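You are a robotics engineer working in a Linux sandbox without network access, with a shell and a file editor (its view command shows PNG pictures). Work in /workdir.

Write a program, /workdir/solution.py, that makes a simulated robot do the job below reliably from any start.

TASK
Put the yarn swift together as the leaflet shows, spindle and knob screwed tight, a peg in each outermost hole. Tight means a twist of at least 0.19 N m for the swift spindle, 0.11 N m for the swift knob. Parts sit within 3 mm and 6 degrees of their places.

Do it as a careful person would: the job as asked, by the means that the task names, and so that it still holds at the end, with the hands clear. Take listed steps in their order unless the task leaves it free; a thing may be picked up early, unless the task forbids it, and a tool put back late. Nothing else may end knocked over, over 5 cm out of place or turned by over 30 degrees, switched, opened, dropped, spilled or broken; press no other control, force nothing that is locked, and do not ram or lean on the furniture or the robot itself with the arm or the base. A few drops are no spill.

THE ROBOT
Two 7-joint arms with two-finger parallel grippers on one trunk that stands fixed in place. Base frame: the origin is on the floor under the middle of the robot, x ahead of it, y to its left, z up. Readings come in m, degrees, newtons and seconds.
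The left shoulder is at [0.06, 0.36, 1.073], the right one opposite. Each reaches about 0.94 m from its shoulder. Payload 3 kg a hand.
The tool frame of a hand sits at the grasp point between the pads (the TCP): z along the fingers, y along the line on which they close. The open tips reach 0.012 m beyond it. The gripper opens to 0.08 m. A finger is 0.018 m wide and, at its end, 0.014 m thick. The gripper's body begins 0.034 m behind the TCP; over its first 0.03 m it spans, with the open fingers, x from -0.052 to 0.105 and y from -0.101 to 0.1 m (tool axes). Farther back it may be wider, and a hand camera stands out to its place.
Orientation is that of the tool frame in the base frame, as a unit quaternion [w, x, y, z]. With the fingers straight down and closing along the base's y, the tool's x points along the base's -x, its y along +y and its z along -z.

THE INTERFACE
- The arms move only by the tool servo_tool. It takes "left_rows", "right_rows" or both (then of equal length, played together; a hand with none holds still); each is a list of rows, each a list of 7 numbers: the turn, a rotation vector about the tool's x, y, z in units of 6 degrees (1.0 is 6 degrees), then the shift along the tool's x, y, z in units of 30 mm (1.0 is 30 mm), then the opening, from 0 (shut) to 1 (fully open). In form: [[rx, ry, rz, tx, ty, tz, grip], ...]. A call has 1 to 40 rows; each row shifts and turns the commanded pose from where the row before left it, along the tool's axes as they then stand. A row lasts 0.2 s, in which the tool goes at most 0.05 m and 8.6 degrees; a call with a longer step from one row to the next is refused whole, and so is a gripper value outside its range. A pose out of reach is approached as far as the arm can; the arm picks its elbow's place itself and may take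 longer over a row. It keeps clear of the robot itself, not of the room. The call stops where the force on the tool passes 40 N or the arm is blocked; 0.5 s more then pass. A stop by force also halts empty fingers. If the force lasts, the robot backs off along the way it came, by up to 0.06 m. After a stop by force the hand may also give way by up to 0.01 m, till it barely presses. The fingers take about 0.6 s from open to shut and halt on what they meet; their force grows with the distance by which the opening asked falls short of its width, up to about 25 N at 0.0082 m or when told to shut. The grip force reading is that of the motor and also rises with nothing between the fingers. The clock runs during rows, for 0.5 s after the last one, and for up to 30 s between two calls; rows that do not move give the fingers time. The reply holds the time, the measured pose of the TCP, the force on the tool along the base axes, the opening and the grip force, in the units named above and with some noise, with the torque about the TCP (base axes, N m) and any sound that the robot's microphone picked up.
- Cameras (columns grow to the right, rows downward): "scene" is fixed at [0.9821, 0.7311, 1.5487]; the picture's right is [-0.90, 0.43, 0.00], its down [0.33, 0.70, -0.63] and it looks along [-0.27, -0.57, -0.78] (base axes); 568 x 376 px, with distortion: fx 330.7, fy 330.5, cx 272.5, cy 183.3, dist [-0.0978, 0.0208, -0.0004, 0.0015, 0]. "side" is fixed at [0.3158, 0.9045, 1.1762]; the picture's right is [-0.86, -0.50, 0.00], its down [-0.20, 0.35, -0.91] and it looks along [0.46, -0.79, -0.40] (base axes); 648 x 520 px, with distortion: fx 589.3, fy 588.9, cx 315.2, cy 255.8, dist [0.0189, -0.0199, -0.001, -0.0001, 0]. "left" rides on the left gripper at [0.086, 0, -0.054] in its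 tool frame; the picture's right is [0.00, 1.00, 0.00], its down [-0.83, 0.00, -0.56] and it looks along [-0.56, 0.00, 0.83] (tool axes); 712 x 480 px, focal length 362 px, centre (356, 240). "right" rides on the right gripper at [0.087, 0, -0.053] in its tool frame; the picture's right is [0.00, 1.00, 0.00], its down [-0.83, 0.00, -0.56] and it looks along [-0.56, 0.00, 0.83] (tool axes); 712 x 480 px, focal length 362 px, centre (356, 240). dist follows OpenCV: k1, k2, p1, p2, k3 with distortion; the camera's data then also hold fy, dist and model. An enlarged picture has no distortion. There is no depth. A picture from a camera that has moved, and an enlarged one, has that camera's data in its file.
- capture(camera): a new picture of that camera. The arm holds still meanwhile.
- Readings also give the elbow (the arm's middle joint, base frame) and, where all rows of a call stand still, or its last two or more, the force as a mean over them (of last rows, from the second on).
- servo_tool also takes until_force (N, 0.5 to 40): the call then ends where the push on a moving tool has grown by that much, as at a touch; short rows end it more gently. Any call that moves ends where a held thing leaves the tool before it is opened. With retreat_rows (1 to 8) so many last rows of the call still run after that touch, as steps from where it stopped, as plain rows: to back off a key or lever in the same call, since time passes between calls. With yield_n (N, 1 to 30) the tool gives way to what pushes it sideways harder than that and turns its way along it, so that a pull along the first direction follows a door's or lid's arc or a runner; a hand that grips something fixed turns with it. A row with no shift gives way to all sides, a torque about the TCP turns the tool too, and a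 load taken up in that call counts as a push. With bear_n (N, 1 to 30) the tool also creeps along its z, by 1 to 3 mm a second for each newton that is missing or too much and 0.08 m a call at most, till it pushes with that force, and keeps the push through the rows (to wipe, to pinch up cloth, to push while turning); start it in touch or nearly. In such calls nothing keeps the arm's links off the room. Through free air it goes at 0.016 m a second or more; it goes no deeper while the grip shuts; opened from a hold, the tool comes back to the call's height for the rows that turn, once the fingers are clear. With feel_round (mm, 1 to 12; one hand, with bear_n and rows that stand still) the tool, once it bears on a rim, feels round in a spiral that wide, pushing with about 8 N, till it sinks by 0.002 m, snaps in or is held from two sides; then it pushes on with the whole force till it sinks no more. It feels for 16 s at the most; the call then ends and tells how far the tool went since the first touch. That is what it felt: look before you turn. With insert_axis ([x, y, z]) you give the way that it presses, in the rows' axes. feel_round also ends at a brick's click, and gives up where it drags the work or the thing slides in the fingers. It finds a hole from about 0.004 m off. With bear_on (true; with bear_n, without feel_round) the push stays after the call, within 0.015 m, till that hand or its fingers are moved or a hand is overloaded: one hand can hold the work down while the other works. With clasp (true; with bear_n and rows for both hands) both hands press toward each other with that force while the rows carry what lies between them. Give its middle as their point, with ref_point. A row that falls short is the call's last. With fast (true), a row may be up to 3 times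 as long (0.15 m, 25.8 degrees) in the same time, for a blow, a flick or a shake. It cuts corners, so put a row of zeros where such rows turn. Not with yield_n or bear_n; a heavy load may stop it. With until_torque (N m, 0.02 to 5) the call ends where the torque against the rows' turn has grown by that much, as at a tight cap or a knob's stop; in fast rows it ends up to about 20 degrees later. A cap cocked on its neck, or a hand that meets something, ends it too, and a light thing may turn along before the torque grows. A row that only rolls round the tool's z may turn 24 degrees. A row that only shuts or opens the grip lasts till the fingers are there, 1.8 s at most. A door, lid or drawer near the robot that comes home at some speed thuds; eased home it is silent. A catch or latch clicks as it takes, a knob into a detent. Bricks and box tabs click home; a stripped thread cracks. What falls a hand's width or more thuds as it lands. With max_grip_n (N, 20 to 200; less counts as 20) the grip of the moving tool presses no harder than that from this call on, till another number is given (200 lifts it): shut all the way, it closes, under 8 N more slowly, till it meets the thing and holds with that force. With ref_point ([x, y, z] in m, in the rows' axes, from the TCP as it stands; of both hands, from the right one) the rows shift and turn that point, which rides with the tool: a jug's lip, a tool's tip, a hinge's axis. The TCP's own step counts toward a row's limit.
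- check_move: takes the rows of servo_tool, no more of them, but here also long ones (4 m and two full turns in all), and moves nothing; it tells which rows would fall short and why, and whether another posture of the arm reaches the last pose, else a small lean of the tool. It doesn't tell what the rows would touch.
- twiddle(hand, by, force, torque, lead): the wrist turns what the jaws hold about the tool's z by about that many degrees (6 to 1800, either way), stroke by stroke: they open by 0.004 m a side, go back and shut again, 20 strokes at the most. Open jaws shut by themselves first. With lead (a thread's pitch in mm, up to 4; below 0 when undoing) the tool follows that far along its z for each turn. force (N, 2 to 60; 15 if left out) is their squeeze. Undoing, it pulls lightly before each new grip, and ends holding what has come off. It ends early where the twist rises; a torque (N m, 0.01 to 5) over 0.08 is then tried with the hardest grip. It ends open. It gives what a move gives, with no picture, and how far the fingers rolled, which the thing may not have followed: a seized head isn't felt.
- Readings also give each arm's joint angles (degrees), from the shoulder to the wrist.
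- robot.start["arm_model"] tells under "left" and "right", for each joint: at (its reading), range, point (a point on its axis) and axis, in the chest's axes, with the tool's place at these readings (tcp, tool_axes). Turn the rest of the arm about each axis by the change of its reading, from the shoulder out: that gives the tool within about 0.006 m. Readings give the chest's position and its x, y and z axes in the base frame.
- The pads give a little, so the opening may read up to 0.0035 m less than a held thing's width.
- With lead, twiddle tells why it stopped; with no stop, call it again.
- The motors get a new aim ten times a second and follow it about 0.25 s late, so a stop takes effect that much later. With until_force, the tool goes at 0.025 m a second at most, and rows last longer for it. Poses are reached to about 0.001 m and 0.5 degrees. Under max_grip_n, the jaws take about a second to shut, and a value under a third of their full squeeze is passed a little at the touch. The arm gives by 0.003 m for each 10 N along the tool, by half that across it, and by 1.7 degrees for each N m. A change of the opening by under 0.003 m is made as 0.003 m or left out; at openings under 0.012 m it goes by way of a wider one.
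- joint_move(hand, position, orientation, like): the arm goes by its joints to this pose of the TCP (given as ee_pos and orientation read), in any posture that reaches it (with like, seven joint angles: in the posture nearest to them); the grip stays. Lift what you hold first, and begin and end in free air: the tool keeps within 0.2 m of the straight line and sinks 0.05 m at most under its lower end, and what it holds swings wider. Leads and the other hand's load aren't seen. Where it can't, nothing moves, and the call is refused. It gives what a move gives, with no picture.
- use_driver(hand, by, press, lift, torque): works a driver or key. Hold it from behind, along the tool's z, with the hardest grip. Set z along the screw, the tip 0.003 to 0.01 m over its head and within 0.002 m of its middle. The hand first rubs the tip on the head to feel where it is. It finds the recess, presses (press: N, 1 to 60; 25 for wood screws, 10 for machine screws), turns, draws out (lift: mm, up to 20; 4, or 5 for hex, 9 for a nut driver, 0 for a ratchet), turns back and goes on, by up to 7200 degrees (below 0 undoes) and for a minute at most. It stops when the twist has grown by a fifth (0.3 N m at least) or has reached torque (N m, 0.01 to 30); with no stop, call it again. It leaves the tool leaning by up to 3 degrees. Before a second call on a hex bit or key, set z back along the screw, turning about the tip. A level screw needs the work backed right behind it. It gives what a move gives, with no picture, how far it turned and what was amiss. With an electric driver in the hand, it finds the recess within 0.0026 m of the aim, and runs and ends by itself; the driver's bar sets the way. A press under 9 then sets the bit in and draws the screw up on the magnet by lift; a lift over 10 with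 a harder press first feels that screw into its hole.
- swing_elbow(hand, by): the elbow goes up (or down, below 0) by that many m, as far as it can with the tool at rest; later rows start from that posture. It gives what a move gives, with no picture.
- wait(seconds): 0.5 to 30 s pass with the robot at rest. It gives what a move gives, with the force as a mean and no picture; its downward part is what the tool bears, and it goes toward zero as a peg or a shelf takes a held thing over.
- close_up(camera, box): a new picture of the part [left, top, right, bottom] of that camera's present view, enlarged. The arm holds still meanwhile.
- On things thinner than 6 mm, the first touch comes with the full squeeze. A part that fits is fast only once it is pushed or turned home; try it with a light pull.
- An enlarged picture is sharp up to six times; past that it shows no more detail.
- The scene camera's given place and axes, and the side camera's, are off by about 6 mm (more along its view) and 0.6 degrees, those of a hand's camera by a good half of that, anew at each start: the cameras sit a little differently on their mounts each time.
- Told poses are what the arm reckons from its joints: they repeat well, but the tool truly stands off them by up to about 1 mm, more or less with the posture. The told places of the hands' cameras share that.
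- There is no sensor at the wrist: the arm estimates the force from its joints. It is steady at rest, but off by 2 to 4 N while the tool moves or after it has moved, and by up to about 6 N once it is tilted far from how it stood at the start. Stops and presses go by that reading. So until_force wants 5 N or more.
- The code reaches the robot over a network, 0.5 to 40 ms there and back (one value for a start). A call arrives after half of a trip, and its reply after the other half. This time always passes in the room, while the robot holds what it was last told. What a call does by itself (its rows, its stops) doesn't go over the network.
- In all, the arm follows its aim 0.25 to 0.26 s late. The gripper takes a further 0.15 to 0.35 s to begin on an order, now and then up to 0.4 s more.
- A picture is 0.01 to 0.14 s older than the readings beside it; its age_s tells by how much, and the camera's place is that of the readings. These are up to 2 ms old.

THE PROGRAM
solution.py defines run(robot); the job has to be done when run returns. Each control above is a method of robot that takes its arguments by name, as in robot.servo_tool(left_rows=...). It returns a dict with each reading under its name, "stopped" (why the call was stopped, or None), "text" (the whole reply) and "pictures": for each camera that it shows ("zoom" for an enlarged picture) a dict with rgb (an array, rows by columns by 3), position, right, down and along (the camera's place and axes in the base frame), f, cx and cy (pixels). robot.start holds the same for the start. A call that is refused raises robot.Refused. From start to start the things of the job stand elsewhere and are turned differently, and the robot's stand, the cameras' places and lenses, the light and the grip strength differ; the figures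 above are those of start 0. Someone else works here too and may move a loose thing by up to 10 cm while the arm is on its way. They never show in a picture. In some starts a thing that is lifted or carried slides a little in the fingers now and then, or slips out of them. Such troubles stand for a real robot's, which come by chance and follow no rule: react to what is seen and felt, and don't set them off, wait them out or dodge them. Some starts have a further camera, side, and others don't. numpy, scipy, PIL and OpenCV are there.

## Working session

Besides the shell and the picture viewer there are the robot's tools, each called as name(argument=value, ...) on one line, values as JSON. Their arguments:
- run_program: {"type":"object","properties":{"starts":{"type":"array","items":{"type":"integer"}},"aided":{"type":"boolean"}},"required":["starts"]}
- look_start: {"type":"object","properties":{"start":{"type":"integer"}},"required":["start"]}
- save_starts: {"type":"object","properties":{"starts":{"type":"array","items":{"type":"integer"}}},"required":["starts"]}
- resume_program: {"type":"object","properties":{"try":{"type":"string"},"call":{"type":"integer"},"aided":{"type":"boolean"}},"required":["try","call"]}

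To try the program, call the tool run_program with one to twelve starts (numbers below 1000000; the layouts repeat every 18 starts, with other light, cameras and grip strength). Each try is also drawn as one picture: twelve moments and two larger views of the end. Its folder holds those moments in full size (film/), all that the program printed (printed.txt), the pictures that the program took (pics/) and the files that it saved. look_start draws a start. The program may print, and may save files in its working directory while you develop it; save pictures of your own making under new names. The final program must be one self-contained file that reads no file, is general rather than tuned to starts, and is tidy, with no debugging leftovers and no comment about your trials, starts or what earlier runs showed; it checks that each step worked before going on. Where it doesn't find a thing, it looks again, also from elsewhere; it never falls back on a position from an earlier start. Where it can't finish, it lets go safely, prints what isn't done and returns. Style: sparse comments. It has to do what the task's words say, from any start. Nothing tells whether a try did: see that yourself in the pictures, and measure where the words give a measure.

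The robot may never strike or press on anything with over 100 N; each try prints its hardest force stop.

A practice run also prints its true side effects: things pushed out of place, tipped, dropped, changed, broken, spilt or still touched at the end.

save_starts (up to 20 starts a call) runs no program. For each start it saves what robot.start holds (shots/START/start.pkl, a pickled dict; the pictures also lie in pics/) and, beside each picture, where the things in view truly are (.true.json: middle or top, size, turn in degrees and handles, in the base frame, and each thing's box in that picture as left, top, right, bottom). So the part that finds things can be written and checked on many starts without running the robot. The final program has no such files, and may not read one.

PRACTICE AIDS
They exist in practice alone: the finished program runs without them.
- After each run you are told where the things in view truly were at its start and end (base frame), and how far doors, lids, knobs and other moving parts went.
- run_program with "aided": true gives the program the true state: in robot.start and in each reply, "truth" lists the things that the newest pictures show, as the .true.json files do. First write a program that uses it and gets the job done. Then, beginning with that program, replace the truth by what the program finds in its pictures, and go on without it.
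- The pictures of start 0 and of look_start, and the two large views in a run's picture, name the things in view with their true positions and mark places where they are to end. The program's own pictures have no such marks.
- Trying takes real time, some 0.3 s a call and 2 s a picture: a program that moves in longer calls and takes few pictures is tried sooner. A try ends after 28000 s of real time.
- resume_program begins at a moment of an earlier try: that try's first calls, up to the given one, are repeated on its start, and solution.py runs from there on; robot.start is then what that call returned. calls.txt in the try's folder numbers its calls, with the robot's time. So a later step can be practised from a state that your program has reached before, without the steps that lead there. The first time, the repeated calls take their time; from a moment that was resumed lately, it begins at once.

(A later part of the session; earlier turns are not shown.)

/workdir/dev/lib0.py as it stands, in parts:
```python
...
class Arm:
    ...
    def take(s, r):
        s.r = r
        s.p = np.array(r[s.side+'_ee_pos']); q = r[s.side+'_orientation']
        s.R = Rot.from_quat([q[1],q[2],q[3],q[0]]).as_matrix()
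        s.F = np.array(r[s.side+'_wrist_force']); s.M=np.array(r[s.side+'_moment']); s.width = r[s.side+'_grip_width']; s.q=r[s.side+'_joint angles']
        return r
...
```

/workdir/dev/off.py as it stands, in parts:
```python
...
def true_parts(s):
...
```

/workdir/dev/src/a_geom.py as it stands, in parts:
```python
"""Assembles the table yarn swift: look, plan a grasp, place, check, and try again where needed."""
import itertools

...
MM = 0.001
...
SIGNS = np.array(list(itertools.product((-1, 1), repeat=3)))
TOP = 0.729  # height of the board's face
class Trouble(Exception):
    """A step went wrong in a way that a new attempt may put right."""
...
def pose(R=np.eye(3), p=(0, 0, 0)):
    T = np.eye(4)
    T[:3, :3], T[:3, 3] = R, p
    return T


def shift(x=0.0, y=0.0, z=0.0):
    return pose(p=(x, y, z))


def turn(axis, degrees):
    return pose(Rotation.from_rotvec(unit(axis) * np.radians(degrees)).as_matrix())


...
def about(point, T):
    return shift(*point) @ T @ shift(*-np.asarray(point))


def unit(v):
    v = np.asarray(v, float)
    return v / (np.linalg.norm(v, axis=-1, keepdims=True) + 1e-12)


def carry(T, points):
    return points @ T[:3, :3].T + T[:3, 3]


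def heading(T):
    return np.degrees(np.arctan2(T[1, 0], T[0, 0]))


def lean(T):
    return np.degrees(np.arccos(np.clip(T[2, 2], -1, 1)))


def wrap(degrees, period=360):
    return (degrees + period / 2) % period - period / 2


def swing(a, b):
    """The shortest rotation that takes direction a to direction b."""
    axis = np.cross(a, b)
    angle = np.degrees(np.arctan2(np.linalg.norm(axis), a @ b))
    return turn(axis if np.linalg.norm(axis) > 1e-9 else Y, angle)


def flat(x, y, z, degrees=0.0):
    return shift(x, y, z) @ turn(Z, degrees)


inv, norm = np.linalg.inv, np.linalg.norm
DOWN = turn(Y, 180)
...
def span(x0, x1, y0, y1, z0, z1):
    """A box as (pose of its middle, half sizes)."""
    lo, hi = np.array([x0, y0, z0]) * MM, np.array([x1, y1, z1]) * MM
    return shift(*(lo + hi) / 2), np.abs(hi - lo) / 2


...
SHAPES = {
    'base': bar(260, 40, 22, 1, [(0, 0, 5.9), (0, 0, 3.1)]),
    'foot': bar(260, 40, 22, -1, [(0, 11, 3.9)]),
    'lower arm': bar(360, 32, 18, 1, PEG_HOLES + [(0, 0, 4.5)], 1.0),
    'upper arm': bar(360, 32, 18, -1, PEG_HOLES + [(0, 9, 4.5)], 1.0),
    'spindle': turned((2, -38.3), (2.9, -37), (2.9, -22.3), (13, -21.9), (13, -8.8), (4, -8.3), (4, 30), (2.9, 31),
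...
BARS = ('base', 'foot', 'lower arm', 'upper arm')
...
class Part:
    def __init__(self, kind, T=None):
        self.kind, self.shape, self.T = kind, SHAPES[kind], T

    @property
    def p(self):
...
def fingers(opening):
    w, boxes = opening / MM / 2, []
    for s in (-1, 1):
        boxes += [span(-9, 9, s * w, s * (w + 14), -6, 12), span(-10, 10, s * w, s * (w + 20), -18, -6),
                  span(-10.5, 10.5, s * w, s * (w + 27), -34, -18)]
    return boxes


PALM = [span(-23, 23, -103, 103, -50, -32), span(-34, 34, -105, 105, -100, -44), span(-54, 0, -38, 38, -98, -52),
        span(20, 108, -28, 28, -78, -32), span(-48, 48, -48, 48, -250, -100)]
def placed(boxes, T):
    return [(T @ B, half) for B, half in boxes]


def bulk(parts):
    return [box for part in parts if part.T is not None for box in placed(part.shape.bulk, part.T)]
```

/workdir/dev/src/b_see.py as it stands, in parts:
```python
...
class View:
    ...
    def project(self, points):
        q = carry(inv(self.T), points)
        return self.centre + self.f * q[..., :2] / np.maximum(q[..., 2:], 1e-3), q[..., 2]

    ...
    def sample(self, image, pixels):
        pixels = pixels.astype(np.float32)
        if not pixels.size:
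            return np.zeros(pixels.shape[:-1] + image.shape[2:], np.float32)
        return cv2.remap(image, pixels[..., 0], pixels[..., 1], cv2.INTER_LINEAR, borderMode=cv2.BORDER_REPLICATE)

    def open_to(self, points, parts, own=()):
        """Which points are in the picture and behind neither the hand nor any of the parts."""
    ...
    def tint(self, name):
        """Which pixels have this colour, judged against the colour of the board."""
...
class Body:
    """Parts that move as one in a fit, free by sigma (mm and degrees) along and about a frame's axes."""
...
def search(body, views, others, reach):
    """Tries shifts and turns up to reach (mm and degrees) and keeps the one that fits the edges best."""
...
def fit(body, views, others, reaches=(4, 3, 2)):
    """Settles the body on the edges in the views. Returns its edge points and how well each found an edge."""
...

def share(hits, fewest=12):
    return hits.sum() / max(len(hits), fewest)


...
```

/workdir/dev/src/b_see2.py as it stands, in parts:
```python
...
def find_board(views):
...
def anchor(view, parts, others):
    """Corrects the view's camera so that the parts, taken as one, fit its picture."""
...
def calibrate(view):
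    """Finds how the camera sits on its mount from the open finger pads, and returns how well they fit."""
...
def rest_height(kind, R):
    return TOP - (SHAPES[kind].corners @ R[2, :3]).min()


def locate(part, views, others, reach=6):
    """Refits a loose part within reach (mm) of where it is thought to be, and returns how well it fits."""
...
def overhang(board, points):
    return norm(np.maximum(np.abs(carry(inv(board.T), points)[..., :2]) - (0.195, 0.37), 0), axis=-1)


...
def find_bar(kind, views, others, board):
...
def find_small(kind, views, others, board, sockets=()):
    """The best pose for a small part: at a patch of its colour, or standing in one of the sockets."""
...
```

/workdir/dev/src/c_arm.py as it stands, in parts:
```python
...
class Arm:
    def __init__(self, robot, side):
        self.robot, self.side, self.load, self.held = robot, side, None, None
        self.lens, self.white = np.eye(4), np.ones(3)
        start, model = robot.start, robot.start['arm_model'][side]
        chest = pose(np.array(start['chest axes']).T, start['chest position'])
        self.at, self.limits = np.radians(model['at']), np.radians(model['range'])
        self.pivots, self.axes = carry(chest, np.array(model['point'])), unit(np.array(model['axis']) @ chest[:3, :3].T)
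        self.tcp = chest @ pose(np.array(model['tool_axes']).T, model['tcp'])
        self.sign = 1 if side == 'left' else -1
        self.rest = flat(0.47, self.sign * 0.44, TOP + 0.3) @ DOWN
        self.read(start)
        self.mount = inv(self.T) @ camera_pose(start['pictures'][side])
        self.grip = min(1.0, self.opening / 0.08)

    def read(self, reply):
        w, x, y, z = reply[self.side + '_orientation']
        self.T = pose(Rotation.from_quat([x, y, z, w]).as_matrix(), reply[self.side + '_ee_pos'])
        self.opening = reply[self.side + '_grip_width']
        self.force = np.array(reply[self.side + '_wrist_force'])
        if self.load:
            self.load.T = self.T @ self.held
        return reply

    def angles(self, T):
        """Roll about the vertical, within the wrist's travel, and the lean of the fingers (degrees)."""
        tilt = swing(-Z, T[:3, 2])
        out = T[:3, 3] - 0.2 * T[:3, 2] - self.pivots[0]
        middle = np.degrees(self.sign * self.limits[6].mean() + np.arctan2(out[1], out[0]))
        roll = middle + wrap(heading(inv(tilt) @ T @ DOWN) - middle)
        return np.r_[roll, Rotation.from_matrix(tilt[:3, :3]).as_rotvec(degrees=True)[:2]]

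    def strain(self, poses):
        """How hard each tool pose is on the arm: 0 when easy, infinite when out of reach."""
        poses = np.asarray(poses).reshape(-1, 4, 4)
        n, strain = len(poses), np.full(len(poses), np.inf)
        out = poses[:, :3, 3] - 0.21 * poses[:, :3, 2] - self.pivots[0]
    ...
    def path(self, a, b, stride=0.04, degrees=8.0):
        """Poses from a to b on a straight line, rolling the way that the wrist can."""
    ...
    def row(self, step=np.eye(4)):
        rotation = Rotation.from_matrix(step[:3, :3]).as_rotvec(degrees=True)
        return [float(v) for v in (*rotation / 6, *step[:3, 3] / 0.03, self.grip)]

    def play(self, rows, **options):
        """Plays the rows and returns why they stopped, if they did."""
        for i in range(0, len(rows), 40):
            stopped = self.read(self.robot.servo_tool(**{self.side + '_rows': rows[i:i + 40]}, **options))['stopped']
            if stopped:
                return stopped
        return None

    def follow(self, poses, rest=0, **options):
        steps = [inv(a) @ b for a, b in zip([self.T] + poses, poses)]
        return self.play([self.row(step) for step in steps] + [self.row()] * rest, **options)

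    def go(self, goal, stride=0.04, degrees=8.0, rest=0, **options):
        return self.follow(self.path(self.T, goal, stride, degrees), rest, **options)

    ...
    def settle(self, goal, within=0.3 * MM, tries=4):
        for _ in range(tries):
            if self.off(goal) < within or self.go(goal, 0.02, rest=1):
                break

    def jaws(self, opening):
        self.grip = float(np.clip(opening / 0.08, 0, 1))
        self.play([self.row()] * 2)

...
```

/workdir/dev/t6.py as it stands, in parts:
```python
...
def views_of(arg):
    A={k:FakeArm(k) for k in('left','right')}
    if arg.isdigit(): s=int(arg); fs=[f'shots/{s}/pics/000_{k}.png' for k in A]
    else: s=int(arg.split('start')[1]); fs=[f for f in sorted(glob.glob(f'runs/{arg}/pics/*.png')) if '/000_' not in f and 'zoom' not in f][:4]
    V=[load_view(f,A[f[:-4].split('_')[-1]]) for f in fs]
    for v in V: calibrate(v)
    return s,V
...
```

```bash
cd /workdir; cat runs/018_start0/printed.txt | cut -c1-230; echo; sed -n '/^def run/,$p' runs/019_start0/solution.py | head -30 | cut -c1-200; head -c 2500 runs/019_start0/printed.txt | cut -c1-250; echo;  sed -n '/^def run/,$p' runs/013_start0/solution.py | head -30 | cut -c1-200;  head -c 2500 runs/013_start0/printed.txt | cut -c1-200; grep -h "commanded pose now" runs/*/calls.txt runs/*/trace.txt 2>/dev/null | head -2; grep -n "def sync" -A4 dev/lib0.py;  grep -n "def servo" -A12 dev/lib0.py
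```

```text
   TRUE swift knob [0.601, 0.039, 0.74] -17.0 0
turn 250 0.2 178 103 [749.6 168.7 836.6] [-2.2 -1.6 -0.5] -0.11 0.0 arm [0.76, 0.193, 0.805] 4.0 t22 knob [0.601, 0.039, 0.74] -17.0 t0 base [0.745, 0.166, 0.74] -107.0 t0 left hand out of reach, approached as far as the arm can: 
turn 250 0.2 179 143 [749.5 167.8 836.4] [ 0.3 -0.1  0.2] 0.0 0.0 arm [0.76, 0.193, 0.805] 4.0 t22 knob [0.601, 0.039, 0.74] -17.0 t0 base [0.745, 0.166, 0.74] -107.0 t0 stopped in row 3 (left hand): the torque grew by the amount 
turn 250 0.2 179 103 [749.8 168.3 836.2] [ 0.1 -0.9 -0.8] -0.06 0.0 arm [0.76, 0.193, 0.805] 4.0 t22 knob [0.601, 0.039, 0.74] -17.0 t0 base [0.745, 0.166, 0.74] -107.0 t0 left hand out of reach, approached as far as the arm can: 
turn 250 0.2 179 103 [749.6 168.4 836.5] [ 0.  -1.3  1.2] -0.1 0.0 arm [0.76, 0.194, 0.805] 4.0 t22 knob [0.601, 0.039, 0.74] -17.0 t0 base [0.745, 0.166, 0.74] -107.0 t0 left hand out of reach, approached as far as the arm can: r
turn 250 0.2 179 103 [748.3 168.1 836.5] [-2.6 -0.2  0.3] -0.03 0.0 arm [0.76, 0.194, 0.805] 4.0 t22 knob [0.601, 0.039, 0.74] -17.0 t0 base [0.745, 0.166, 0.74] -107.0 t0 left hand out of reach, approached as far as the arm can: 
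turn 250 0.2 179 103 [748.5 168.4 836.8] [-0.7 -0.8  1.7] 0.02 0.0 arm [0.76, 0.194, 0.805] 4.0 t22 knob [0.601, 0.039, 0.74] -17.0 t0 base [0.745, 0.166, 0.74] -107.0 t0 left hand out of reach, approached as far as the arm can: r
turn 250 0.2 179 103 [748.8 168.5 836.5] [-0.3 -1.4 -0.9] 0.0 0.0 arm [0.76, 0.194, 0.805] 4.0 t22 knob [0.601, 0.039, 0.74] -17.0 t0 base [0.745, 0.166, 0.74] -107.0 t0 left hand out of reach, approached as far as the arm can: ro
turn 250 0.2 179 103 [748.6 168.7 836.6] [-0.8  0.2 -1.1] -0.08 0.0 arm [0.76, 0.194, 0.805] 4.0 t22 knob [0.601, 0.039, 0.74] -17.0 t0 base [0.745, 0.166, 0.74] -107.0 t0 left hand out of reach, approached as far as the arm can: 
turn 250 0.2 179 135 [749.6 169.1 837.4] [-1.4 -1.3  0.6] -0.06 0.0 arm [0.76, 0.194, 0.805] 4.0 t22 knob [0.601, 0.039, 0.74] -17.0 t0 base [0.745, 0.166, 0.74] -107.0 t0 stopped in row 5 (left hand): the torque grew by the amoun
   TRUE swift knob [0.601, 0.039, 0.74] -17.0 0

def run(robot):
    robot.start=robot.wait(seconds=0.5)
    L, Rr = Arm(robot,'left'), Arm(robot,'right')
    for A in (L,Rr):
        A.say=lambda tag,L=A: print(tag[:40],(L.p*1000).round(1),L.F,L.width,extra(L.r)[:90]) if L.r['stopped'] or 'jaws 0 ' in tag+' ' or 'still' in tag or 'tw' in tag else None
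    def where(n,P=[0.75,0.15,0.75],half=0.3):
        r=robot.close_up(camera='scene',box=[150,90,420,350]); t=[t for t in r['truth'] if n in t['name']][0]; return np.array(t['centre']),t['yaw']
    def pick(A,g,R,up,grip=0.7):
        for k in range(3):
            A.go(g+[0,0,up],R,grip=grip); A.go(g,until_force=8); A.jaws(0); A.go(g+[0,0,up])
            if A.width>0.005: return
    c=np.array([0.7462,0.1670,0.0]); psi=-17
    L.grip=0.8; L.go([0.6,0.4,0.9])
    R=rot(Z,25)@rot(Y,-20)@DOWN
    Rr.go([0.7,0,0.9],R)
    pick(Rr,np.array([0.813,0.012,0.745]),R,0.04)
    Rr.go([0.60,0.03,0.785]); Rr.go([0.60,0.03,0.743],until_force=6); Rr.jaws(0.7); Rr.go([0.6,0.03,0.85]); Rr.go([0.5,-0.35,1.0],DOWN)
    for name,y,off,Q in (('lower',0.418,0.03,rot(Z,psi-90)),('upper',0.493,0.035,rot(Z,psi))):
        pick(L,np.array([0.755-off,y,0.743]),DOWN,0.1)
        g=c+Q@[-off,0,0]
        L.go(g+[0,0,0.84],Q@DOWN); L.go(g+[0,0,0.833],rest=2)
        L.go(g+[0,0,0.79],until_force=6,step=0.003)
        if L.p[2]>0.806: L.still(bear_n=8,feel_round=2)
        L.jaws(0.7); L.go(g+[0,0,0.86])
    k,_=where('knob'); k[2]=0.744
    L.go(k+[0,0,0.12],DOWN)
    pick(L,k,DOWN,0.11)
    L.go(c+[0,0,0.854],rot(Z,90)@DOWN); L.go(c+[0,0,0.84],rest=2); L.shot()
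    L.go(c+[0,0,0.81],until_force=6,step=0.002); side(robot,c+[0,0,0.81],0.03,['knob','arm'])

jaws 0 [813.8  11.4 745.2] [1.9 1.2 0.8] 0.0291 
go err [0.2 0.1 1.3] 0.1d [600.2  30.1 744.3] [ 0.8 -0.1  1.5] 0.0291 stopped in row 2 (right hand): the force on the tool changed by as much as was asked; the 
jaws 0 [724.4 417.  744.2] [-2.  -0.1 -0.3] 0.0317 
go err [-0.3 -0.4 28.8] 0.2d [754.7 195.3 818.8] [0.4 0.2 0. ] 0.0317 stopped in row 7 (left hand): the force on the tool changed by as much as was asked; the c
still {'bear_n': 8, 'feel_round': 2} [754.1 195.8 799.2] [-6.1  5.4  5.8] 0.0317 the left tool went since the first touch: [0.0004, 0.0004, -0.0008]
jaws 0 [719.6 492.4 743.8] [-0.3  0.3  0.7] 0.0317 
go err [-0.5  0.2 19. ] 0.4d [712.2 177.4 809. ] [-2.  -1.4 -0.7] 0.0317 stopped in row 11 (left hand): the force on the tool changed by as much as was asked; the 
still {'bear_n': 8, 'feel_round': 2} [710.7 177.2 799.4] [-0.7 -2.3  0.7] 0.0317 the left tool went since the first touch: [-0.0014, 0.0, -0.0095] | stopped in row 3 (left
jaws 0 [600.   30.4 743.4] [-0.1 -2.  -1.6] 0.0286 
go err [ 1.  -0.4 14.9] 0.4d [747.2 166.6 824.9] [-0.8 -1.   0.2] 0.0286 stopped in row 10 (left hand): the force on the tool changed by as much as was asked; the 
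   TRUE lower arm [0.745, 0.166, 0.794] -107.0 0
   TRUE upper arm [0.745, 0.166, 0.794] -18.0 0
   TRUE swift knob [0.747, 0.166, 0.822] 69.0 0
turn 0.15 260 [746.4 167.6 823.7] -3.2 0.0283 knob [7, 0.168, 0.82] 173.0 t0 base [7, 0.168, ] -108.0 t0 
turn 0.15 260 [746.6 166.3 823.9] 0.4 0.0291 knob [5, 0.166, 0.82] -87.0 t0 base [5, 0.166, ] -109.0 t0 
turn 0.15 260 [746.7 167.6 823.3] -1.6 0.0294 knob [8, 0.168, 0.819] 13.0 t0 base [8, 0.168, ] -112.0 t0 
turn 0.15 35 [746.8 167.6 824.5] -0.7 0.0286 knob [7, 0.167, 0.819] -21.0 t0 base [7, 0.168, ] -112.0 t0 stopped in row 4 (left hand): the torque grew by the amount 
turn 0.15 87 [746.6 167.6 824.6] 0.8 0.0283 knob [7, 0.168, 0.819] -107.0 t0 base [7, 0.168, ] -112.0 t0 stopped in row 10 (left hand): the torque grew by the amount
turn 0.15 260 [746.8 167.6 823.9] -2.4 0.0286 knob [7, 0.168, 0.818] -7.0 t0 base [7, 0.168, ] -113.0 t0 
turn 0.15 260 [746.3 166.8 823.9] -0.8 0.0291 knob [6, 0.167, 0.817] 92.0 t0 base [5, 0.166, ] -112.0 t0 
turn 0.15 260 [746.2 168.7 823.9] 0.5 0.0291 knob [8, 0.169, 0.816] -168.0 t0 base [7, 0.169, ] -114.0 t0 
turn 0.15 260 [746.8 167.  823.2] 1.5 0.0286 knob [5, 0.167, 0.816] -67.0 t0 base [5, 0.167, ] -116.0 t0 
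turn 0.15 226 [746.7 168.2 823.8] -1.2 0.0286 knob [8, 0.169, 0.815] 67.0 t0 base [8, 0.169, ] -118.0 t0 

def run(robot):
    robot.start=robot.wait(seconds=0.5)
    L, Rr = Arm(robot,'left'), Arm(robot,'right')
    N=['spindle','base']
    c=np.array([0.7462,0.1668,0.758])
    L.jaws(0.6); L.sync(); L.go(L.cp+[0,0,0.01])
    R=rot(Z,-135)@rot(Y,38)@DOWN
    g=c+[0,0,0.010]-R[:,2]*0.002
    def back():
        L.servo(L.rows(g,R,grip=0.6)); L.cp,L.cR=g,R
    L.go(g+[0,0,0.005],R); back()
    def test(tag,T):
        r=orbit(L,c,-30,15,until_torque=T); print(tag,T,'turned',round(-135-yaw(L.R),1),L.M[2],L.F[2],truth(r,N),extra(r)[:60])
    for T in (0.05,0.1,0.15,0.2):
        test('free',T); back()
    for T in (0.15,0.2,0.25,0.3,0.35,0.4):
        L.servo([[0,0,0,0,0,0,0]]); L.grip=0
        test('nopress',T); L.servo([[0,0,0,0,0,0,0.6]]); back()
    for T in (0.3,0.4,0.5,0.6):
        L.servo([[0,0,0,0,0,0,0]]); L.grip=0; L.servo(L.rows(g-[0,0,0.005],R)); L.cp=g-[0,0,0.005]
        test('press',T); L.servo([[0,0,0,0,0,0,0.6]]); back()
    L.go(g-R[:,2]*0.04+[0,0,0.03]); L.go([0.7462,0.1668,0.85],rot(Z,-100)@DOWN)
    L.go([0.7462,0.1668,0.80]); L.jaws(0)
    for i in range(5): L.servo([[0,0,0,0,0,0.1,0]]); print(L.p,L.F)
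L jaws 0.6 [746.  167.4 767.2] F [-0.4 -1.3 -0.3] M [ 0.01 -0.14 -0.01] w 0.0481 0.1 t 280.8 
L go err [-1.1  0.8 -2.9] 0.0d [744.9 168.2 774.3] F [-1.8 -0.4 -2.6] M [-0.08 -0.51 -0.15] w 0.0481 0.1 t 281.5 
L go err [-0.1 -0.6 -0.2] 0.4d [745.2 165.3 774.4] F [-1.2 -0.4 -1.4] M [ 0.26 -0.15 -0.16] w 0.0481 0.0 t 283.9 
free 0.05 turned 30.3 -0.15 -0.7 spindle [0.746, 0.167, 0.773] -43.0 t0 base [0.746, 0.167, 0.74] -107.0 t0 
free 0.1 turned 6.6 -0.08 -0.5 spindle [0.746, 0.167, 0.773] -43.0 t0 base [0.746, 0.167, 0.74] -107.0 t0 stopped in row 5 (left hand): the torque grew by the amount 
free 0.15 turned 28.6 -0.09 -0.4 spindle [0.746, 0.167, 0.773] -43.0 t0 base [0.746, 0.167, 0.74] -107.0 t0 stopped in row 15 (left hand): the torque grew by the amount
free 0.2 turned 29.9 -0.15 -1.6 spindle [0.746, 0.167, 0.773] -43.0 t0 base [0.746, 0.167, 0.74] -107.0 t0 
nopress 0.15 turned 2.4 -0.17 0.2 spindle [0.747, 0.167, 0.773] -44.0 t0 base [0.747, 0.167, 0.74] -108.0 t0 stopped in row 3 (left hand): the torque grew by the amount 
nopress 0.2 turned 23.8 -0.26 -1.2 spindle [0.747, 0.167, 0.773] -60.0 t0 base [0.747, 0.167, 0.74] -124.0 t0 stopped in row 13 (left hand): the torque grew by the amount
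nopress 0.25 turned 29.4 -0.01 -0.7 spindle [0.747, 0.167, 0.773] -82.0 t0 base [0.747, 0.167, 0.74] -146.0 t0 
nopress 0.3 turned 29.5 -0.12 -1.0 spindle [0.747, 0.167, 0.773] -109.0 t0 base [0.747, 0.167, 0.74] -173.0 t0 
nopress 0.35 turned 29.6 -0.14 -0.8 spindle [0.747, 0.166, 0.773] -135.0 t0 base [0.747, 0.166, 0.74] 161.0 t0 
nopress 0.4 turned 29.7 0.03 -0.6 spindle [0.748, 0.165, 0.773] -157.0 t0 base [0.748, 0.166, 0.74] 140.0 t0 
press 0.3 turned 5.8 -0.18 0.5 spindle [0.748, 0.165, 0.773] -156.0 t0 base [0.748, 0.165, 0.74] 141.0 t0 stopped in row 5 (left hand): the torque grew by the amount 
press 0.4 turned 2.5 -0.54 1.6 spindle [0.746, 0.167, 0.773] -156.0 t0 base [0.746, 0.167, 0.74] 141.0 t0 stopped in row 3 (left hand): the torque grew by the amount 
press 0.5 turned 18.7 -0.19 -1.9 spindle [0.747, 0.166, 0.773] -157.0 t0 base [0.747, 0.166, 0.74] 141.0 t0 stopped in row 11 (left hand): the torque grew by the amount
press 0.6 turned 29.4 0.15 5.2 spindle [0.746, 0.167, 0.773] -158.0 t0 base [0.746, 0.167, 0.74] 141.0 t0 
L go err [0.5 0.1 0. ] 0.2d [728.4 148.6 831.1] F [ 0.3 -1.3  0.5] M [ 0.08 -0.02 -0.23] w 0.0481 0.0 t 387.1 
L go err [ 0.5 -0.3  0.2] 0.4d [746.7 166.5 850.2] F [-0.3 -0.2  1.6] M [ 0.03 -0.02 -0.15] w 0.0481 0.0 t 389.4 
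L g
34:    def sync(s): s.cp, s.cR = s.p, s.R
35-    def rows(s, p, R, step=0.03, turn=7.0, grip=None):
36-        p = np.array(p, float)
37-        if grip is not None: s.grip = grip
38-        rv = Rot.from_matrix(s.cR.T@R).as_rotvec()
45:    def servo(s, rows, **kw):
46-        return s.take(s.robot.servo_tool(**{s.side+'_rows': rows}, **kw))
47-    def say(s,tag):
48-        print(s.side[0].upper(), tag, (s.p*1000).round(1), 'F', s.F, 'M', s.M, 'w', s.width, s.r[s.side+'_finger_force'], 't', s.r['t'], extra(s.r))
49-    def go(s, p, R=None, step=0.03, grip=None, rest=0, **kw):
50-        R = s.cR if R is None else R; p=np.array(p,float)
51-        rows = s.rows(p, R, step, grip=grip) + [[0,0,0,0,0,0,s.grip]]*rest
52-        while rows:
53-            r = s.servo(rows[:40], **kw); rows = rows[40:]
54-            if r['stopped']: break
55-        ang=np.degrees(Rot.from_matrix(s.R@R.T).magnitude())
56-        if r['stopped'] or np.linalg.norm(s.p-p)>0.003 or ang>1.5: s.sync()
57-        else: s.cp,s.cR=p,R
```

```bash
cd /workdir; python3 - <<'E'
s=open('dev/src/c_arm.py').read()
s=s.replace("""        self.robot, self.side, self.load, self.held = robot, side, None, None
""","""        self.robot, self.side = robot, side
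        self.load, self.held, self.width = None, None, 0.0
""")
s=s.replace("""        self.force = np.array(reply[self.side + '_wrist_force'])
        if self.load:
            self.load.T = self.T @ self.held
        return reply

    def angles(self, T):
        \"\"\"Roll about the vertical, within the wrist's travel, and the lean of the fingers (degrees).\"\"\"
        tilt = swing(-Z, T[:3, 2])
        out = T[:3, 3] - 0.2 * T[:3, 2] - self.pivots[0]
        middle = np.degrees(self.sign * self.limits[6].mean() + np.arctan2(out[1], out[0]))
        roll = middle""","""        if self.load:
            part, self.load.T = self.load, self.T @ self.held
            if self.opening < self.width - 4.5 * MM:
                part.T, self.load = part.lay, None
                raise Trouble(f'the {part.kind} slipped out of the fingers')
        return reply

    def mid_roll(self, T):
        \"\"\"The roll about the vertical in the middle of the wrist's travel, at this place (degrees).\"\"\"
        out = T[:3, 3] - 0.2 * T[:3, 2] - self.pivots[0]
        return np.degrees(self.sign * self.limits[6].mean() + np.arctan2(out[1], out[0]))

    def angles(self, T):
        \"\"\"Roll about the vertical, within the wrist's travel, and the lean of the fingers (degrees).\"\"\"
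        tilt, middle = swing(-Z, T[:3, 2]), self.mid_roll(T)
        roll = middle""")
a=s.index("    def jaws(")
s=s[:a]+'''    def rise(self, height):
        return self.go(shift(z=height) @ self.T, 0.015)

    def roll(self, degrees):
        n = int(abs(degrees) / 20) + 1
        self.play([self.row(turn(Z, -degrees / n))] * n)

    def jaws(self, opening):
        self.grip = float(np.clip(opening / 0.08, 0, 1))
        self.play([self.row()] * 2)

    def clamp(self, width):
        self.jaws(0)
        if not -3.5 * MM < self.opening - width < 1.5 * MM:
            raise Trouble('the fingers did not close on the part')

    def release(self, opening):
        self.load = None
        self.jaws(opening)

    def look(self, *details):
        """A picture, followed by an enlargement for each set of points."""
        self.play([self.row()])
        views = [View(self.robot.capture(camera=self.side)['pictures'][self.side], self)]
        for points in details:
            pixels, size = views[0].project(points)[0], views[0].size
            lo, hi = np.clip(pixels.min(0) - 20, 0, size), np.clip(pixels.max(0) + 20, 0, size)
            half = size * np.clip(((hi - lo) / size).max(), 0.25, 0.6) / 2
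            middle = np.clip((lo + hi) / 2, half, size - half)
            box = [int(v) for v in (*middle - half, *middle + half)]
            views.append(View(self.robot.close_up(camera=self.side, box=box)['pictures']['zoom'], self))
        return views
'''
open('dev/src/c_arm.py','w').write(s)
s=open('dev/src/a_geom.py').read()
s=s.replace("""        self.kind, self.shape, self.T = kind, SHAPES[kind], T
""","""        self.kind, self.shape, self.T = kind, SHAPES[kind], T
        self.lay = T  # where it last lay
""")
open('dev/src/a_geom.py','w').write(s)
E
cat > dev/src/d_plan.py <<'E'


# ---------------------------------------------------------------- choosing grips

LIFT, GAPE = 0.055, 0.012  # how high the hand hovers, and how much wider than a part it opens


def gaps(poses, boxes, obstacles, far=0.03):
    """For each pose, the least room between boxes that ride on it and the obstacles (up to far)."""
    (A, a), (B, b) = ([np.array(column) for column in zip(*group)] for group in (boxes, obstacles))
    room, back = np.full(len(poses), far), inv(B)
    for first in range(0, len(poses), 200):
        A_ = poses[first:first + 200, None] @ A
        t = np.tensordot(A_[..., 3], back[:, :3], (2, 2))
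        n, i, j = np.nonzero(norm(np.maximum(np.abs(t) - b, 0), axis=-1) < far + norm(a, axis=1)[:, None])
        R = (back[j, :3, :3] @ A_[n, i, :3, :3]).transpose(0, 2, 1)
        crossed = unit(np.cross(np.eye(3)[:, None, None], R)).transpose(1, 0, 2, 3).reshape(-1, 9, 3)
        axes = np.concatenate([np.broadcast_to(np.eye(3), R.shape), R, crossed], 1)
        apart = np.abs(axes @ t[n, i, j, :, None]) - np.abs(axes) @ b[j, :, None]
        apart -= np.abs(axes @ R.transpose(0, 2, 1)) @ a[i, :, None]
        np.minimum.at(room, first + n, apart.max((1, 2)))
    return room


def lowest(poses, boxes):
    corners = np.vstack([carry(T, SIGNS * half) for T, half in boxes])
    return (poses[:, 2, :3] @ corners.T).min(1) + poses[:, 2, 3]


def costs(arm, poses, opening, obstacles):
    """What it costs to bring the hand down to each of the poses; infinite where that can't be done."""
    hand, cost = fingers(opening) + PALM, np.full(len(poses), np.inf)
    at = np.flatnonzero((poses[:, 2, 2] < -0.55) & (lowest(poses, hand) > TOP + 0.8 * MM))
    strain = arm.strain(poses[at])
    at, strain = at[np.isfinite(strain)], strain[np.isfinite(strain)]
    T = poses[at]
    room = np.min([gaps(shift(z=z) @ T, hand, obstacles, 0.015) for z in (0, LIFT / 2, LIFT)], 0)
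    twisted = np.sqrt(np.abs(3 - (T[:, :3, :3] * arm.T[:3, :3]).sum((1, 2))))
    away = np.minimum(1, norm(T[:, :2, 3] - arm.T[:2, 3], axis=1) / 0.04 + 2 * twisted) + 0.1 * twisted
    awkward = 4 * (1 + T[:, 2, 2]) + 8 * np.abs(T[:, 2, 1]) + 4 * (1 - room / 0.015) ** 2
    cost[at] = np.where(room > 2.5 * MM, strain + awkward + away, np.inf)
    return cost


class Grip:
    """The tool's pose in a part's axes: at x and z (mm), tilted about the closing line and drawn back."""

    def __init__(self, width, x, z, tilt, back=0):
        self.width, self.tilt = width * MM, tilt
        self.T = shift(x * MM, 0, z * MM) @ turn(Y, tilt) @ DOWN @ shift(z=-back * MM)
        self.cost = (x / 55) ** 2 + back / 4 + (tilt / 40) ** 2 * (abs(tilt) < 80)

    def shows_middle(self):
        x, _, z = inv(self.T)[:3, 3]
        return 8 < np.degrees(np.arctan2(0.086 - x, 0.069 + z)) < 60


def bar_grips(width):
    grips = [Grip(width, s * x, 5.5, tilt, back) for s in (-1, 1) for x in (36, 50, 70, 90, 110)
             for tilt in (-42, -34, -25, -12, 0, 12, 25, 34) for back in (0, 2)]
    return [grip for grip in grips if grip.shows_middle()]


TILTS = (0, -12, 12, -25, 25, -45, 45)
SHAFT, COLLAR_GRIP = Grip(8, 0, 10.7, 0), Grip(26, 0, -5.3, 38, 2)
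GRIPS = {
    'base': bar_grips(40), 'foot': bar_grips(40), 'lower arm': bar_grips(32), 'upper arm': bar_grips(32),
    'ring': [Grip(36, 0, z, tilt, 1) for tilt in TILTS for z in (6, 2)],
    'knob': [Grip(29.7, 0, 3.5, tilt, back) for tilt in TILTS + (-90, 90, -135, 135) for back in (1, 4)],
    'peg': [Grip(14, 0, 20, tilt) for tilt in TILTS[:5]] + [Grip(14, 0, z, s * tilt, 7) for s in (-1, 1)
                                                            for z, tilt in ((14, 48), (5, 90))],
    'spindle': [SHAFT] + [Grip(26, 0, -15.3, s * tilt, back) for s in (-1, 1) for tilt in (80, 102, 112, 125, 140)
                          for back in (1, 3)],
}


def alike(kind, T):
    """The poses that are the same to the part as this one."""
    if kind in BARS:
        return np.array([T, T @ turn(Z, 180)])
    axis, frames = T[:3, 2], []
    for up in (axis, -axis)[:1 + (kind == 'ring')]:
        tilt = np.degrees(np.arccos(np.clip(up[2], -1, 1)))
        upright = flat(*T[:3, 3], np.degrees(np.arctan2(up[1], up[0]))) @ turn(Y, tilt) if tilt > 7 else shift(*T[:3, 3])
        frames += [upright @ turn(Z, a) for a in range(0, 360, 15)]
    return np.array(frames)


def table(arm, kind, places, grips, obstacles):
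    """For each place of the part and each grip, the cost of the best tool pose, and that pose."""
    poses = np.array([alike(kind, T) for T in places])[:, None] @ np.array([grip.T for grip in grips])[:, None]
    cost = np.zeros(poses.shape[:3])
    for width in {grip.width for grip in grips}:
        at = [grip.width == width for grip in grips]
        cost[:, at] = costs(arm, poses[:, at].reshape(-1, 4, 4), width + GAPE, obstacles).reshape(cost[:, at].shape)
    best = np.take_along_axis(poses, cost.argmin(2)[..., None, None, None], 2)[:, :, 0]
    return cost.min(2) + [grip.cost / 2 for grip in grips], best


Move = namedtuple('Move', 'cost arm grip pick place seat')
E
sed -i 's/^import itertools$/import itertools\nfrom collections import namedtuple/' dev/src/a_geom.py
cat > dev/src/e_scene.py <<'E'


# ---------------------------------------------------------------- what stands where

STEPS = ('foot', 'spindle', 'ring', 'lower arm', 'upper arm', 'knob', 'peg', 'peg', 'peg', 'peg')
HEIGHT = {'foot': 0, 'spindle': 0.0333, 'ring': 0.035, 'lower arm': 0.054, 'upper arm': 0.054, 'knob': 0.075}
ENTRY = {'foot': 0.022, 'spindle': 0.016, 'ring': 0.0465, 'lower arm': 0.0265, 'upper arm': 0.018, 'knob': 0.008,
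         'peg': 0.012}  # height over its seat at which a part first meets the swift
THREAD = {'spindle': 0.005, 'knob': 0.007}
ROTOR = ('lower arm', 'upper arm', 'peg')


class Scene:
    def __init__(self, arms):
        self.arms, self.board, self.rack, self.base = arms, Part('board'), Part('rack'), Part('base')
        self.stand, self.rotor, self.loose = [self.base], [], [Part(kind) for kind in STEPS]

    def parts(self, *but):
        return [p for p in (self.rack, *self.stand, *self.rotor, *self.loose) if p.T is not None and p not in but]

    def obstacles(self, *but):
        """The parts, and round the board the room that the leaflet and other things on the table may take."""
        slope = self.board.T @ shift(0.215, 0, -0.01) @ turn(Y, 32)
        sides = [span(-400, 400, s * 390, s * 600, -9, h) for s, h in ((1, 45), (-1, -8))]
        return bulk(self.parts(*but)) + placed(sides, self.board.T) + placed([span(0, 99, -450, 450, 0, 340)], slope)

    def arrange(self):
        """Sets the swift level, and its rotor on the spindle."""
        for group, z in ((self.stand, 0.011), (self.rotor, 0.065)):
            if group:
                fix = flat(*self.base.p[:2], TOP + z, heading(group[0].T)) @ inv(group[0].T)
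                for part in group:
                    part.T = fix @ part.T

    def spin(self):
        return heading(inv(self.base.T) @ self.rotor[0].T) if self.rotor else 0.0

    def seats(self, kind):
        if kind == 'peg':
            holes = [bar_.T @ shift(x, 0, 0.042) for bar_ in self.rotor[:2] for x in (-0.16, 0.16)]
            return [T for T in holes if all(norm(T[:3, 3] - peg.p) > 0.03 for peg in self.rotor[2:])]
        return [self.base.T @ flat(0, 0, HEIGHT[kind], {'foot': 90, 'upper arm': 90 + self.spin()}.get(kind, 0))]

    def seat_of(self, part):
        """The free seat nearest to the part, turned as the part is, as far as the seat allows."""
        seat = min(self.seats(part.kind), key=lambda T: norm(T[:3, 3] - part.p))
        if part.kind in BARS:
            return max(alike(part.kind, seat), key=lambda T: T[:3, 0] @ part.T[:3, 0])
        return pose((swing(part.T[:3, 2], seat[:3, 2]) @ part.T)[:3, :3], seat[:3, 3])

    def misfit(self, part):
        """How far the part is beside and over its seat, and turned from it (degrees)."""
        off = inv(self.seat_of(part)) @ part.T
        return norm(off[:2, 3]), off[2, 3], np.degrees(Rotation.from_matrix(off[:3, :3]).magnitude())

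    def add(self, part):
        self.arrange()
        part.T = self.seat_of(part)
        self.loose.remove(part)
        (self.rotor if part.kind in ROTOR else self.stand).append(part)

    def ghosts(self, *kinds):
        return [Part(kind, self.seats(kind)[0]) for kind in kinds if any(p.kind == kind for p in self.loose)]

    def sockets(self, kind):
        """Poses in the rack's free holes."""
        holes = [self.rack.T @ shift(x, 0, {'peg': 0.045, 'spindle': 0.0383}[kind]) for x in np.arange(-0.12, 0.13, 0.06)]
        return [T for T in holes if all(norm(T[:2, 3] - p.p[:2]) > 0.02 for p in self.parts(self.rack))]

    def free_places(self, part):
        """Poses in which the part could be laid down on the board, clear of all else and of the swift to be."""
        kind = part.kind
        turns = {'ring': [np.eye(4)], 'knob': [np.eye(4)] + [turn(Z, a) @ turn(Y, 90) for a in range(0, 360, 90)] * (lean(part.T) > 120)}
        tilt = {'spindle': 102, 'peg': 87}.get(kind, 0)
        turns = turns.get(kind) or [turn(Z, a) @ turn(Y, tilt) for a in range(0, 360 if tilt else 180, 45)]
        spots = [carry(self.board.T, np.array([x, y, 0])) for x in np.arange(-0.15, 0.11, 0.05) for y in np.arange(-0.25, 0.31, 0.05)]
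        poses = np.array([shift(*spot[:2], rest_height(kind, R)) @ R for spot in spots for R in turns])
        poses = poses[[overhang(self.board, carry(T, part.shape.corners)).max() == 0 for T in poses]]
        room = gaps(poses, part.shape.bulk, self.obstacles(part) + bulk(self.ghosts('foot') * (kind != 'foot')), 0.06)
        best = np.argsort(norm(poses[:, :2, 3] - self.board.p[:2] + (0.12, 0.08), axis=1) - 5 * room)
        return list(poses[[i for i in best if room[i] > 0.015][:12 * len(turns) + 12]])

    def refit(self, views, reach=5):
        """Fits the swift to the views. Returns how well it fits where its parts are to be seen."""
        self.arrange()
        others, before, scores = self.parts(), self.base.T, []
        search(Body(self.stand, (9,) * 6), views[:1], others, (reach, reach, 0, 0, 0, reach / 2))
        scores.append(refine(Body(self.stand, (3, 3, 1.5, 0.25, 0.25, 2)), views, others))
        for part in self.rotor:
            part.T = self.base.T @ inv(before) @ part.T
        if self.rotor:
            search(Body(self.rotor, (9,) * 6), views[:1], others, (0, 0, 0, 0, 0, 2 * reach))
            scores.append(refine(Body(self.rotor, (1.5, 1.5, 1.5, 0.7, 0.7, 3)), views, others))
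        return share(np.concatenate(scores), 40)

    def refit_load(self, arm, views):
        """Finds how the part lies between the fingers. Returns how well it fits."""
        part, others, tool = arm.load, self.parts(), views[0].tool
        frame = tool @ turn(Y, np.degrees(np.arctan2(arm.held[0, 2], arm.held[2, 2])))
        best, facets = (0.0, tool @ arm.held), 15 * (part.kind in THREAD)
        for slide in (0, 5, 14):
            if best[0] < 0.8 - slide / 100:
                part.T = tool @ arm.held
                search(Body([part], (9,) * 6, frame), views[:1], others, (slide, 0, slide, 0, 2 * slide, 0))
                search(Body([part], (9,) * 6, part.T), views, others, (0, 0, 0, 0, 0, facets))
                score = share(refine(Body([part], (1.5, 0.3, 1.5, 0.7, 2, 0.7 + facets), frame), views, others))
                best = max(best, (score - slide / 200, part.T), key=lambda b: b[0])
        arm.held = inv(tool) @ best[1]
        part.T = arm.T @ arm.held
        return best[0]

    def find(self, part, views):
        """Finds a loose part anew, unless it is still where it was."""
        if part.T is None or locate(part, views, self.parts(), 8) < 0.72:
            part.T = None
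            if part.kind in BARS:
                score, T = find_bar(part.kind, views, self.parts(), self.board)
            else:
                sockets = self.sockets(part.kind) if part.kind in ('peg', 'spindle') else []
                score, T = find_small(part.kind, views, self.parts(), self.board, sockets)
            part.T = T if score > 0.6 else None
        part.lay = part.T

    def take_in(self, views):
        """Brings all places up to date from pictures of the whole board."""
        if self.board.T is None:
            self.board.T = find_board(views)
            self.rack.T = self.board.T @ shift(y=-0.33)
            body = Body([self.board, self.rack], (20, 20, 0.1, 0.01, 0.01, 2))
            search(body, views, [], (20, 20, 0, 0, 0, 1))
            if share(fit(body, views, [], (8, 6, 4, 3))[1]) < 0.35:
                self.board.T = self.rack.T = None
                raise Trouble('the board was not found')
        grid = np.array([(x, y, 0) for x in np.arange(-0.18, 0.19, 0.02) for y in np.arange(-0.3, 0.36, 0.02)])
        wood = carry(self.board.T, grid)
        for arm in self.arms:
            own = [view for view in views if view.arm is arm]
            colours = [view.sample(view.rgb, view.project(wood[view.open_to(wood, [])])[0][None])[0] for view in own]
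            arm.white = np.median(np.vstack(colours), 0) if own else arm.white
        for view in views:
            anchor(view, [self.board, self.rack], self.parts())
        if len(self.stand) == 1:
            self.find(self.base, views)
        elif self.refit(views, 12) < 0.5:
            raise Trouble('the swift is not where it was')
        if self.base.T is None:
            raise Trouble('the base was not found')
        self.arrange()
        for part in sorted(self.loose, key=lambda p: (p.kind not in BARS, p.kind != 'peg')):
            self.find(part, views)
E
cat > dev/src/f_job.py <<'E'


# ---------------------------------------------------------------- the job

STROKE = 280  # degrees that the wrist turns in one go
RECEIVE = turn(X, -60) @ turn(Z, -90) @ DOWN


class Job:
    def __init__(self, robot):
        self.left, self.right = self.arms = Arm(robot, 'left'), Arm(robot, 'right')
        self.scene, self.surveys, self.calibrated = Scene(self.arms), 0, set()
        self.loose_thread = None

    # ---- moving about

    def travel(self, arm, goal, opening=None, alone=True):
        """Goes to the pose over all that is in the way, as low as is safe."""
        for other in self.arms:
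            if alone and other is not arm and other.off(other.rest) > 0.03:
                self.travel(other, other.rest, alone=False)
        boxes = fingers(max(arm.opening, opening or 0)) + PALM + (placed(arm.load.shape.bulk, arm.held) if arm.load else [])
        for z in np.arange(min(arm.T[2, 3], goal[2, 3]), TOP + 0.36, 0.012):
            a, b = (shift(z=max(0, z - T[2, 3])) @ T for T in (arm.T, goal))
            way = np.array(arm.path(a, b, 0.025 if arm.load else 0.04))
            if self.scene.board.T is None:
                if z > TOP + 0.25:
                    break
            elif min(gaps(way, boxes, self.scene.obstacles(arm.load)).min(), lowest(way, boxes).min() - TOP) > 0.016:
                break
        if opening is not None:
            arm.grip = min(1.0, opening / 0.08)
        stopped = arm.follow(arm.path(arm.T, a, 0.025) + list(way) + arm.path(b, goal, 0.025))
        if not stopped and arm.off(goal) > 3 * MM:
            stopped = arm.go(goal)
        if stopped or arm.off(goal) > 6 * MM:
            raise Trouble(f'the {arm.side} hand did not get where it was to go')

    def descend(self, arm, goal):
        """Brings the open hand down round a part."""
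        arm.go(shift(z=0.03) @ goal, 0.02)
        for height in (0.008, 0):
            if arm.go(shift(z=height) @ goal, 0.004, until_force=8) and arm.off(goal) > 2 * MM:
                raise Trouble('the fingers met something on their way down')

    def survey(self):
        """Looks at the whole board with both hands; each time from somewhat other places."""
        views, (dx, dy) = [], [(0, 0), (-0.04, 0.04), (0.02, -0.04), (-0.08, 0)][self.surveys % 4]
        self.surveys += 1
        for arm, stops in zip(self.arms, ([(0.59, 0.33, 1.06, 0), (0.73, 0.46, 1.02, -90)],
                                          [(0.59, -0.03, 1.06, 0), (0.73, -0.19, 1.02, 90)])):
            for stop in stops:
                self.travel(arm, shift(dx, dy) @ flat(*stop) @ DOWN, 0.08)
                arm.jaws(0.08)
                views += arm.look()
                if calibrate(views[-1]) > 0.7:
                    self.calibrated.add(arm)
        if len(self.calibrated) < 2:
            raise Trouble('a hand camera does not show the fingers clearly')
        self.scene.take_in(views)

    # ---- planning

    def meeting(self):
        """The left hand's pose when it takes the spindle over."""
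        return shift(*self.scene.board.p + (-0.12, -0.07, 0.145)) @ RECEIVE

    def stroke_start(self, arm, T):
        """The upright tool pose at this place from which the wrist can turn a whole stroke clockwise."""
        upright = shift(*T[:3, 3]) @ DOWN
        return shift(*T[:3, 3]) @ turn(Z, arm.mid_roll(upright) + STROKE / 2) @ DOWN

    def seat_table(self, arm, part, seats):
        """Like table, for the part's seats. Threaded parts need an upright hand, or else the other hand."""
        grips, obstacles = GRIPS[part.kind], self.scene.obstacles(part)
        if part.kind not in THREAD:
            return table(arm, part.kind, seats, grips, obstacles)
        cost, poses = np.full((1, len(grips)), np.inf), np.zeros((1, len(grips), 4, 4))
        for i, grip in enumerate(grips):
            if grip.tilt == 0:
                poses[0, i] = self.stroke_start(arm, seats[0] @ grip.T)
                cost[0, i] = arm.strain(poses[0, i])[0] + grip.cost
            elif part.kind == 'spindle' and arm is self.right:
                spindle = self.meeting() @ inv(SHAFT.T)
                T = min((spindle @ turn(Z, a) @ grip.T for a in (0, 180)), key=lambda T: T[2, 2])
                taker = placed(fingers(SHAFT.width + GAPE) + PALM, self.meeting())
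                room = gaps(T[None], fingers(grip.width + GAPE) + PALM, taker + obstacles)[0]
                poses[0, i], cost[0, i] = T, arm.strain(T)[0] + 4 * (1 - room / 0.03) ** 2 if room > 3 * MM else np.inf
        return cost, poses

    def route(self, part, seats, aside=False):
        """The first move on the best way to a seat. Where needed (or with aside) the way leads over free places."""
        scene, grips = self.scene, GRIPS[part.kind]
        rows = [[table(arm, part.kind, [part.T], grips, scene.obstacles(part)) for arm in self.arms],
                [self.seat_table(arm, part, seats) for arm in self.arms]]
        direct = min((here[0] + there[0]).min() for here, there in zip(*rows))
        places = scene.free_places(part) if aside or direct > 16 else []
        if places:
            later = scene.ghosts('foot', 'lower arm', 'upper arm') if part.kind == 'knob' else scene.ghosts('foot')
            obstacles = scene.obstacles(part) + bulk([p for p in later if p.kind != part.kind])
            rows.append([table(arm, part.kind, places, grips, obstacles) for arm in self.arms])
        cost, poses = (np.concatenate([np.concatenate([t[i] for t in row], 1) for row in rows]) for i in (0, 1))
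        left = np.r_[np.inf, np.zeros(len(seats)), np.full(len(places), np.inf)]
        for _ in range(2):
            left[1:] = np.minimum(left, 6 + (cost + (cost + left[:, None]).min(0)).min(1))[1:]
        if aside:
            left[1:1 + len(seats)] = np.inf
        total = cost[0] + cost + left[:, None]
        goal, i = np.unravel_index(total.argmin(), total.shape)
        return Move(total[goal, i], self.arms[i // len(grips)], grips[i % len(grips)], poses[0, i], poses[goal, i],
                    goal <= len(seats))

    def hindrance(self, part):
        """A loose part that lies where this one is to go, or that couldn't be taken once it is there."""
        scene = self.scene
        ghosts = {'foot': scene.ghosts('foot'), 'lower arm': scene.ghosts('lower arm', 'upper arm')}.get(part.kind)
        for other in scene.loose if ghosts else ():
            if other is not part and other.T is not None and norm(other.p - scene.base.p) < 0.3:
                if gaps(other.T[None], other.shape.bulk, bulk(ghosts))[0] < 8 * MM:
                    return other
                obstacles = scene.obstacles(other, part) + bulk(ghosts)
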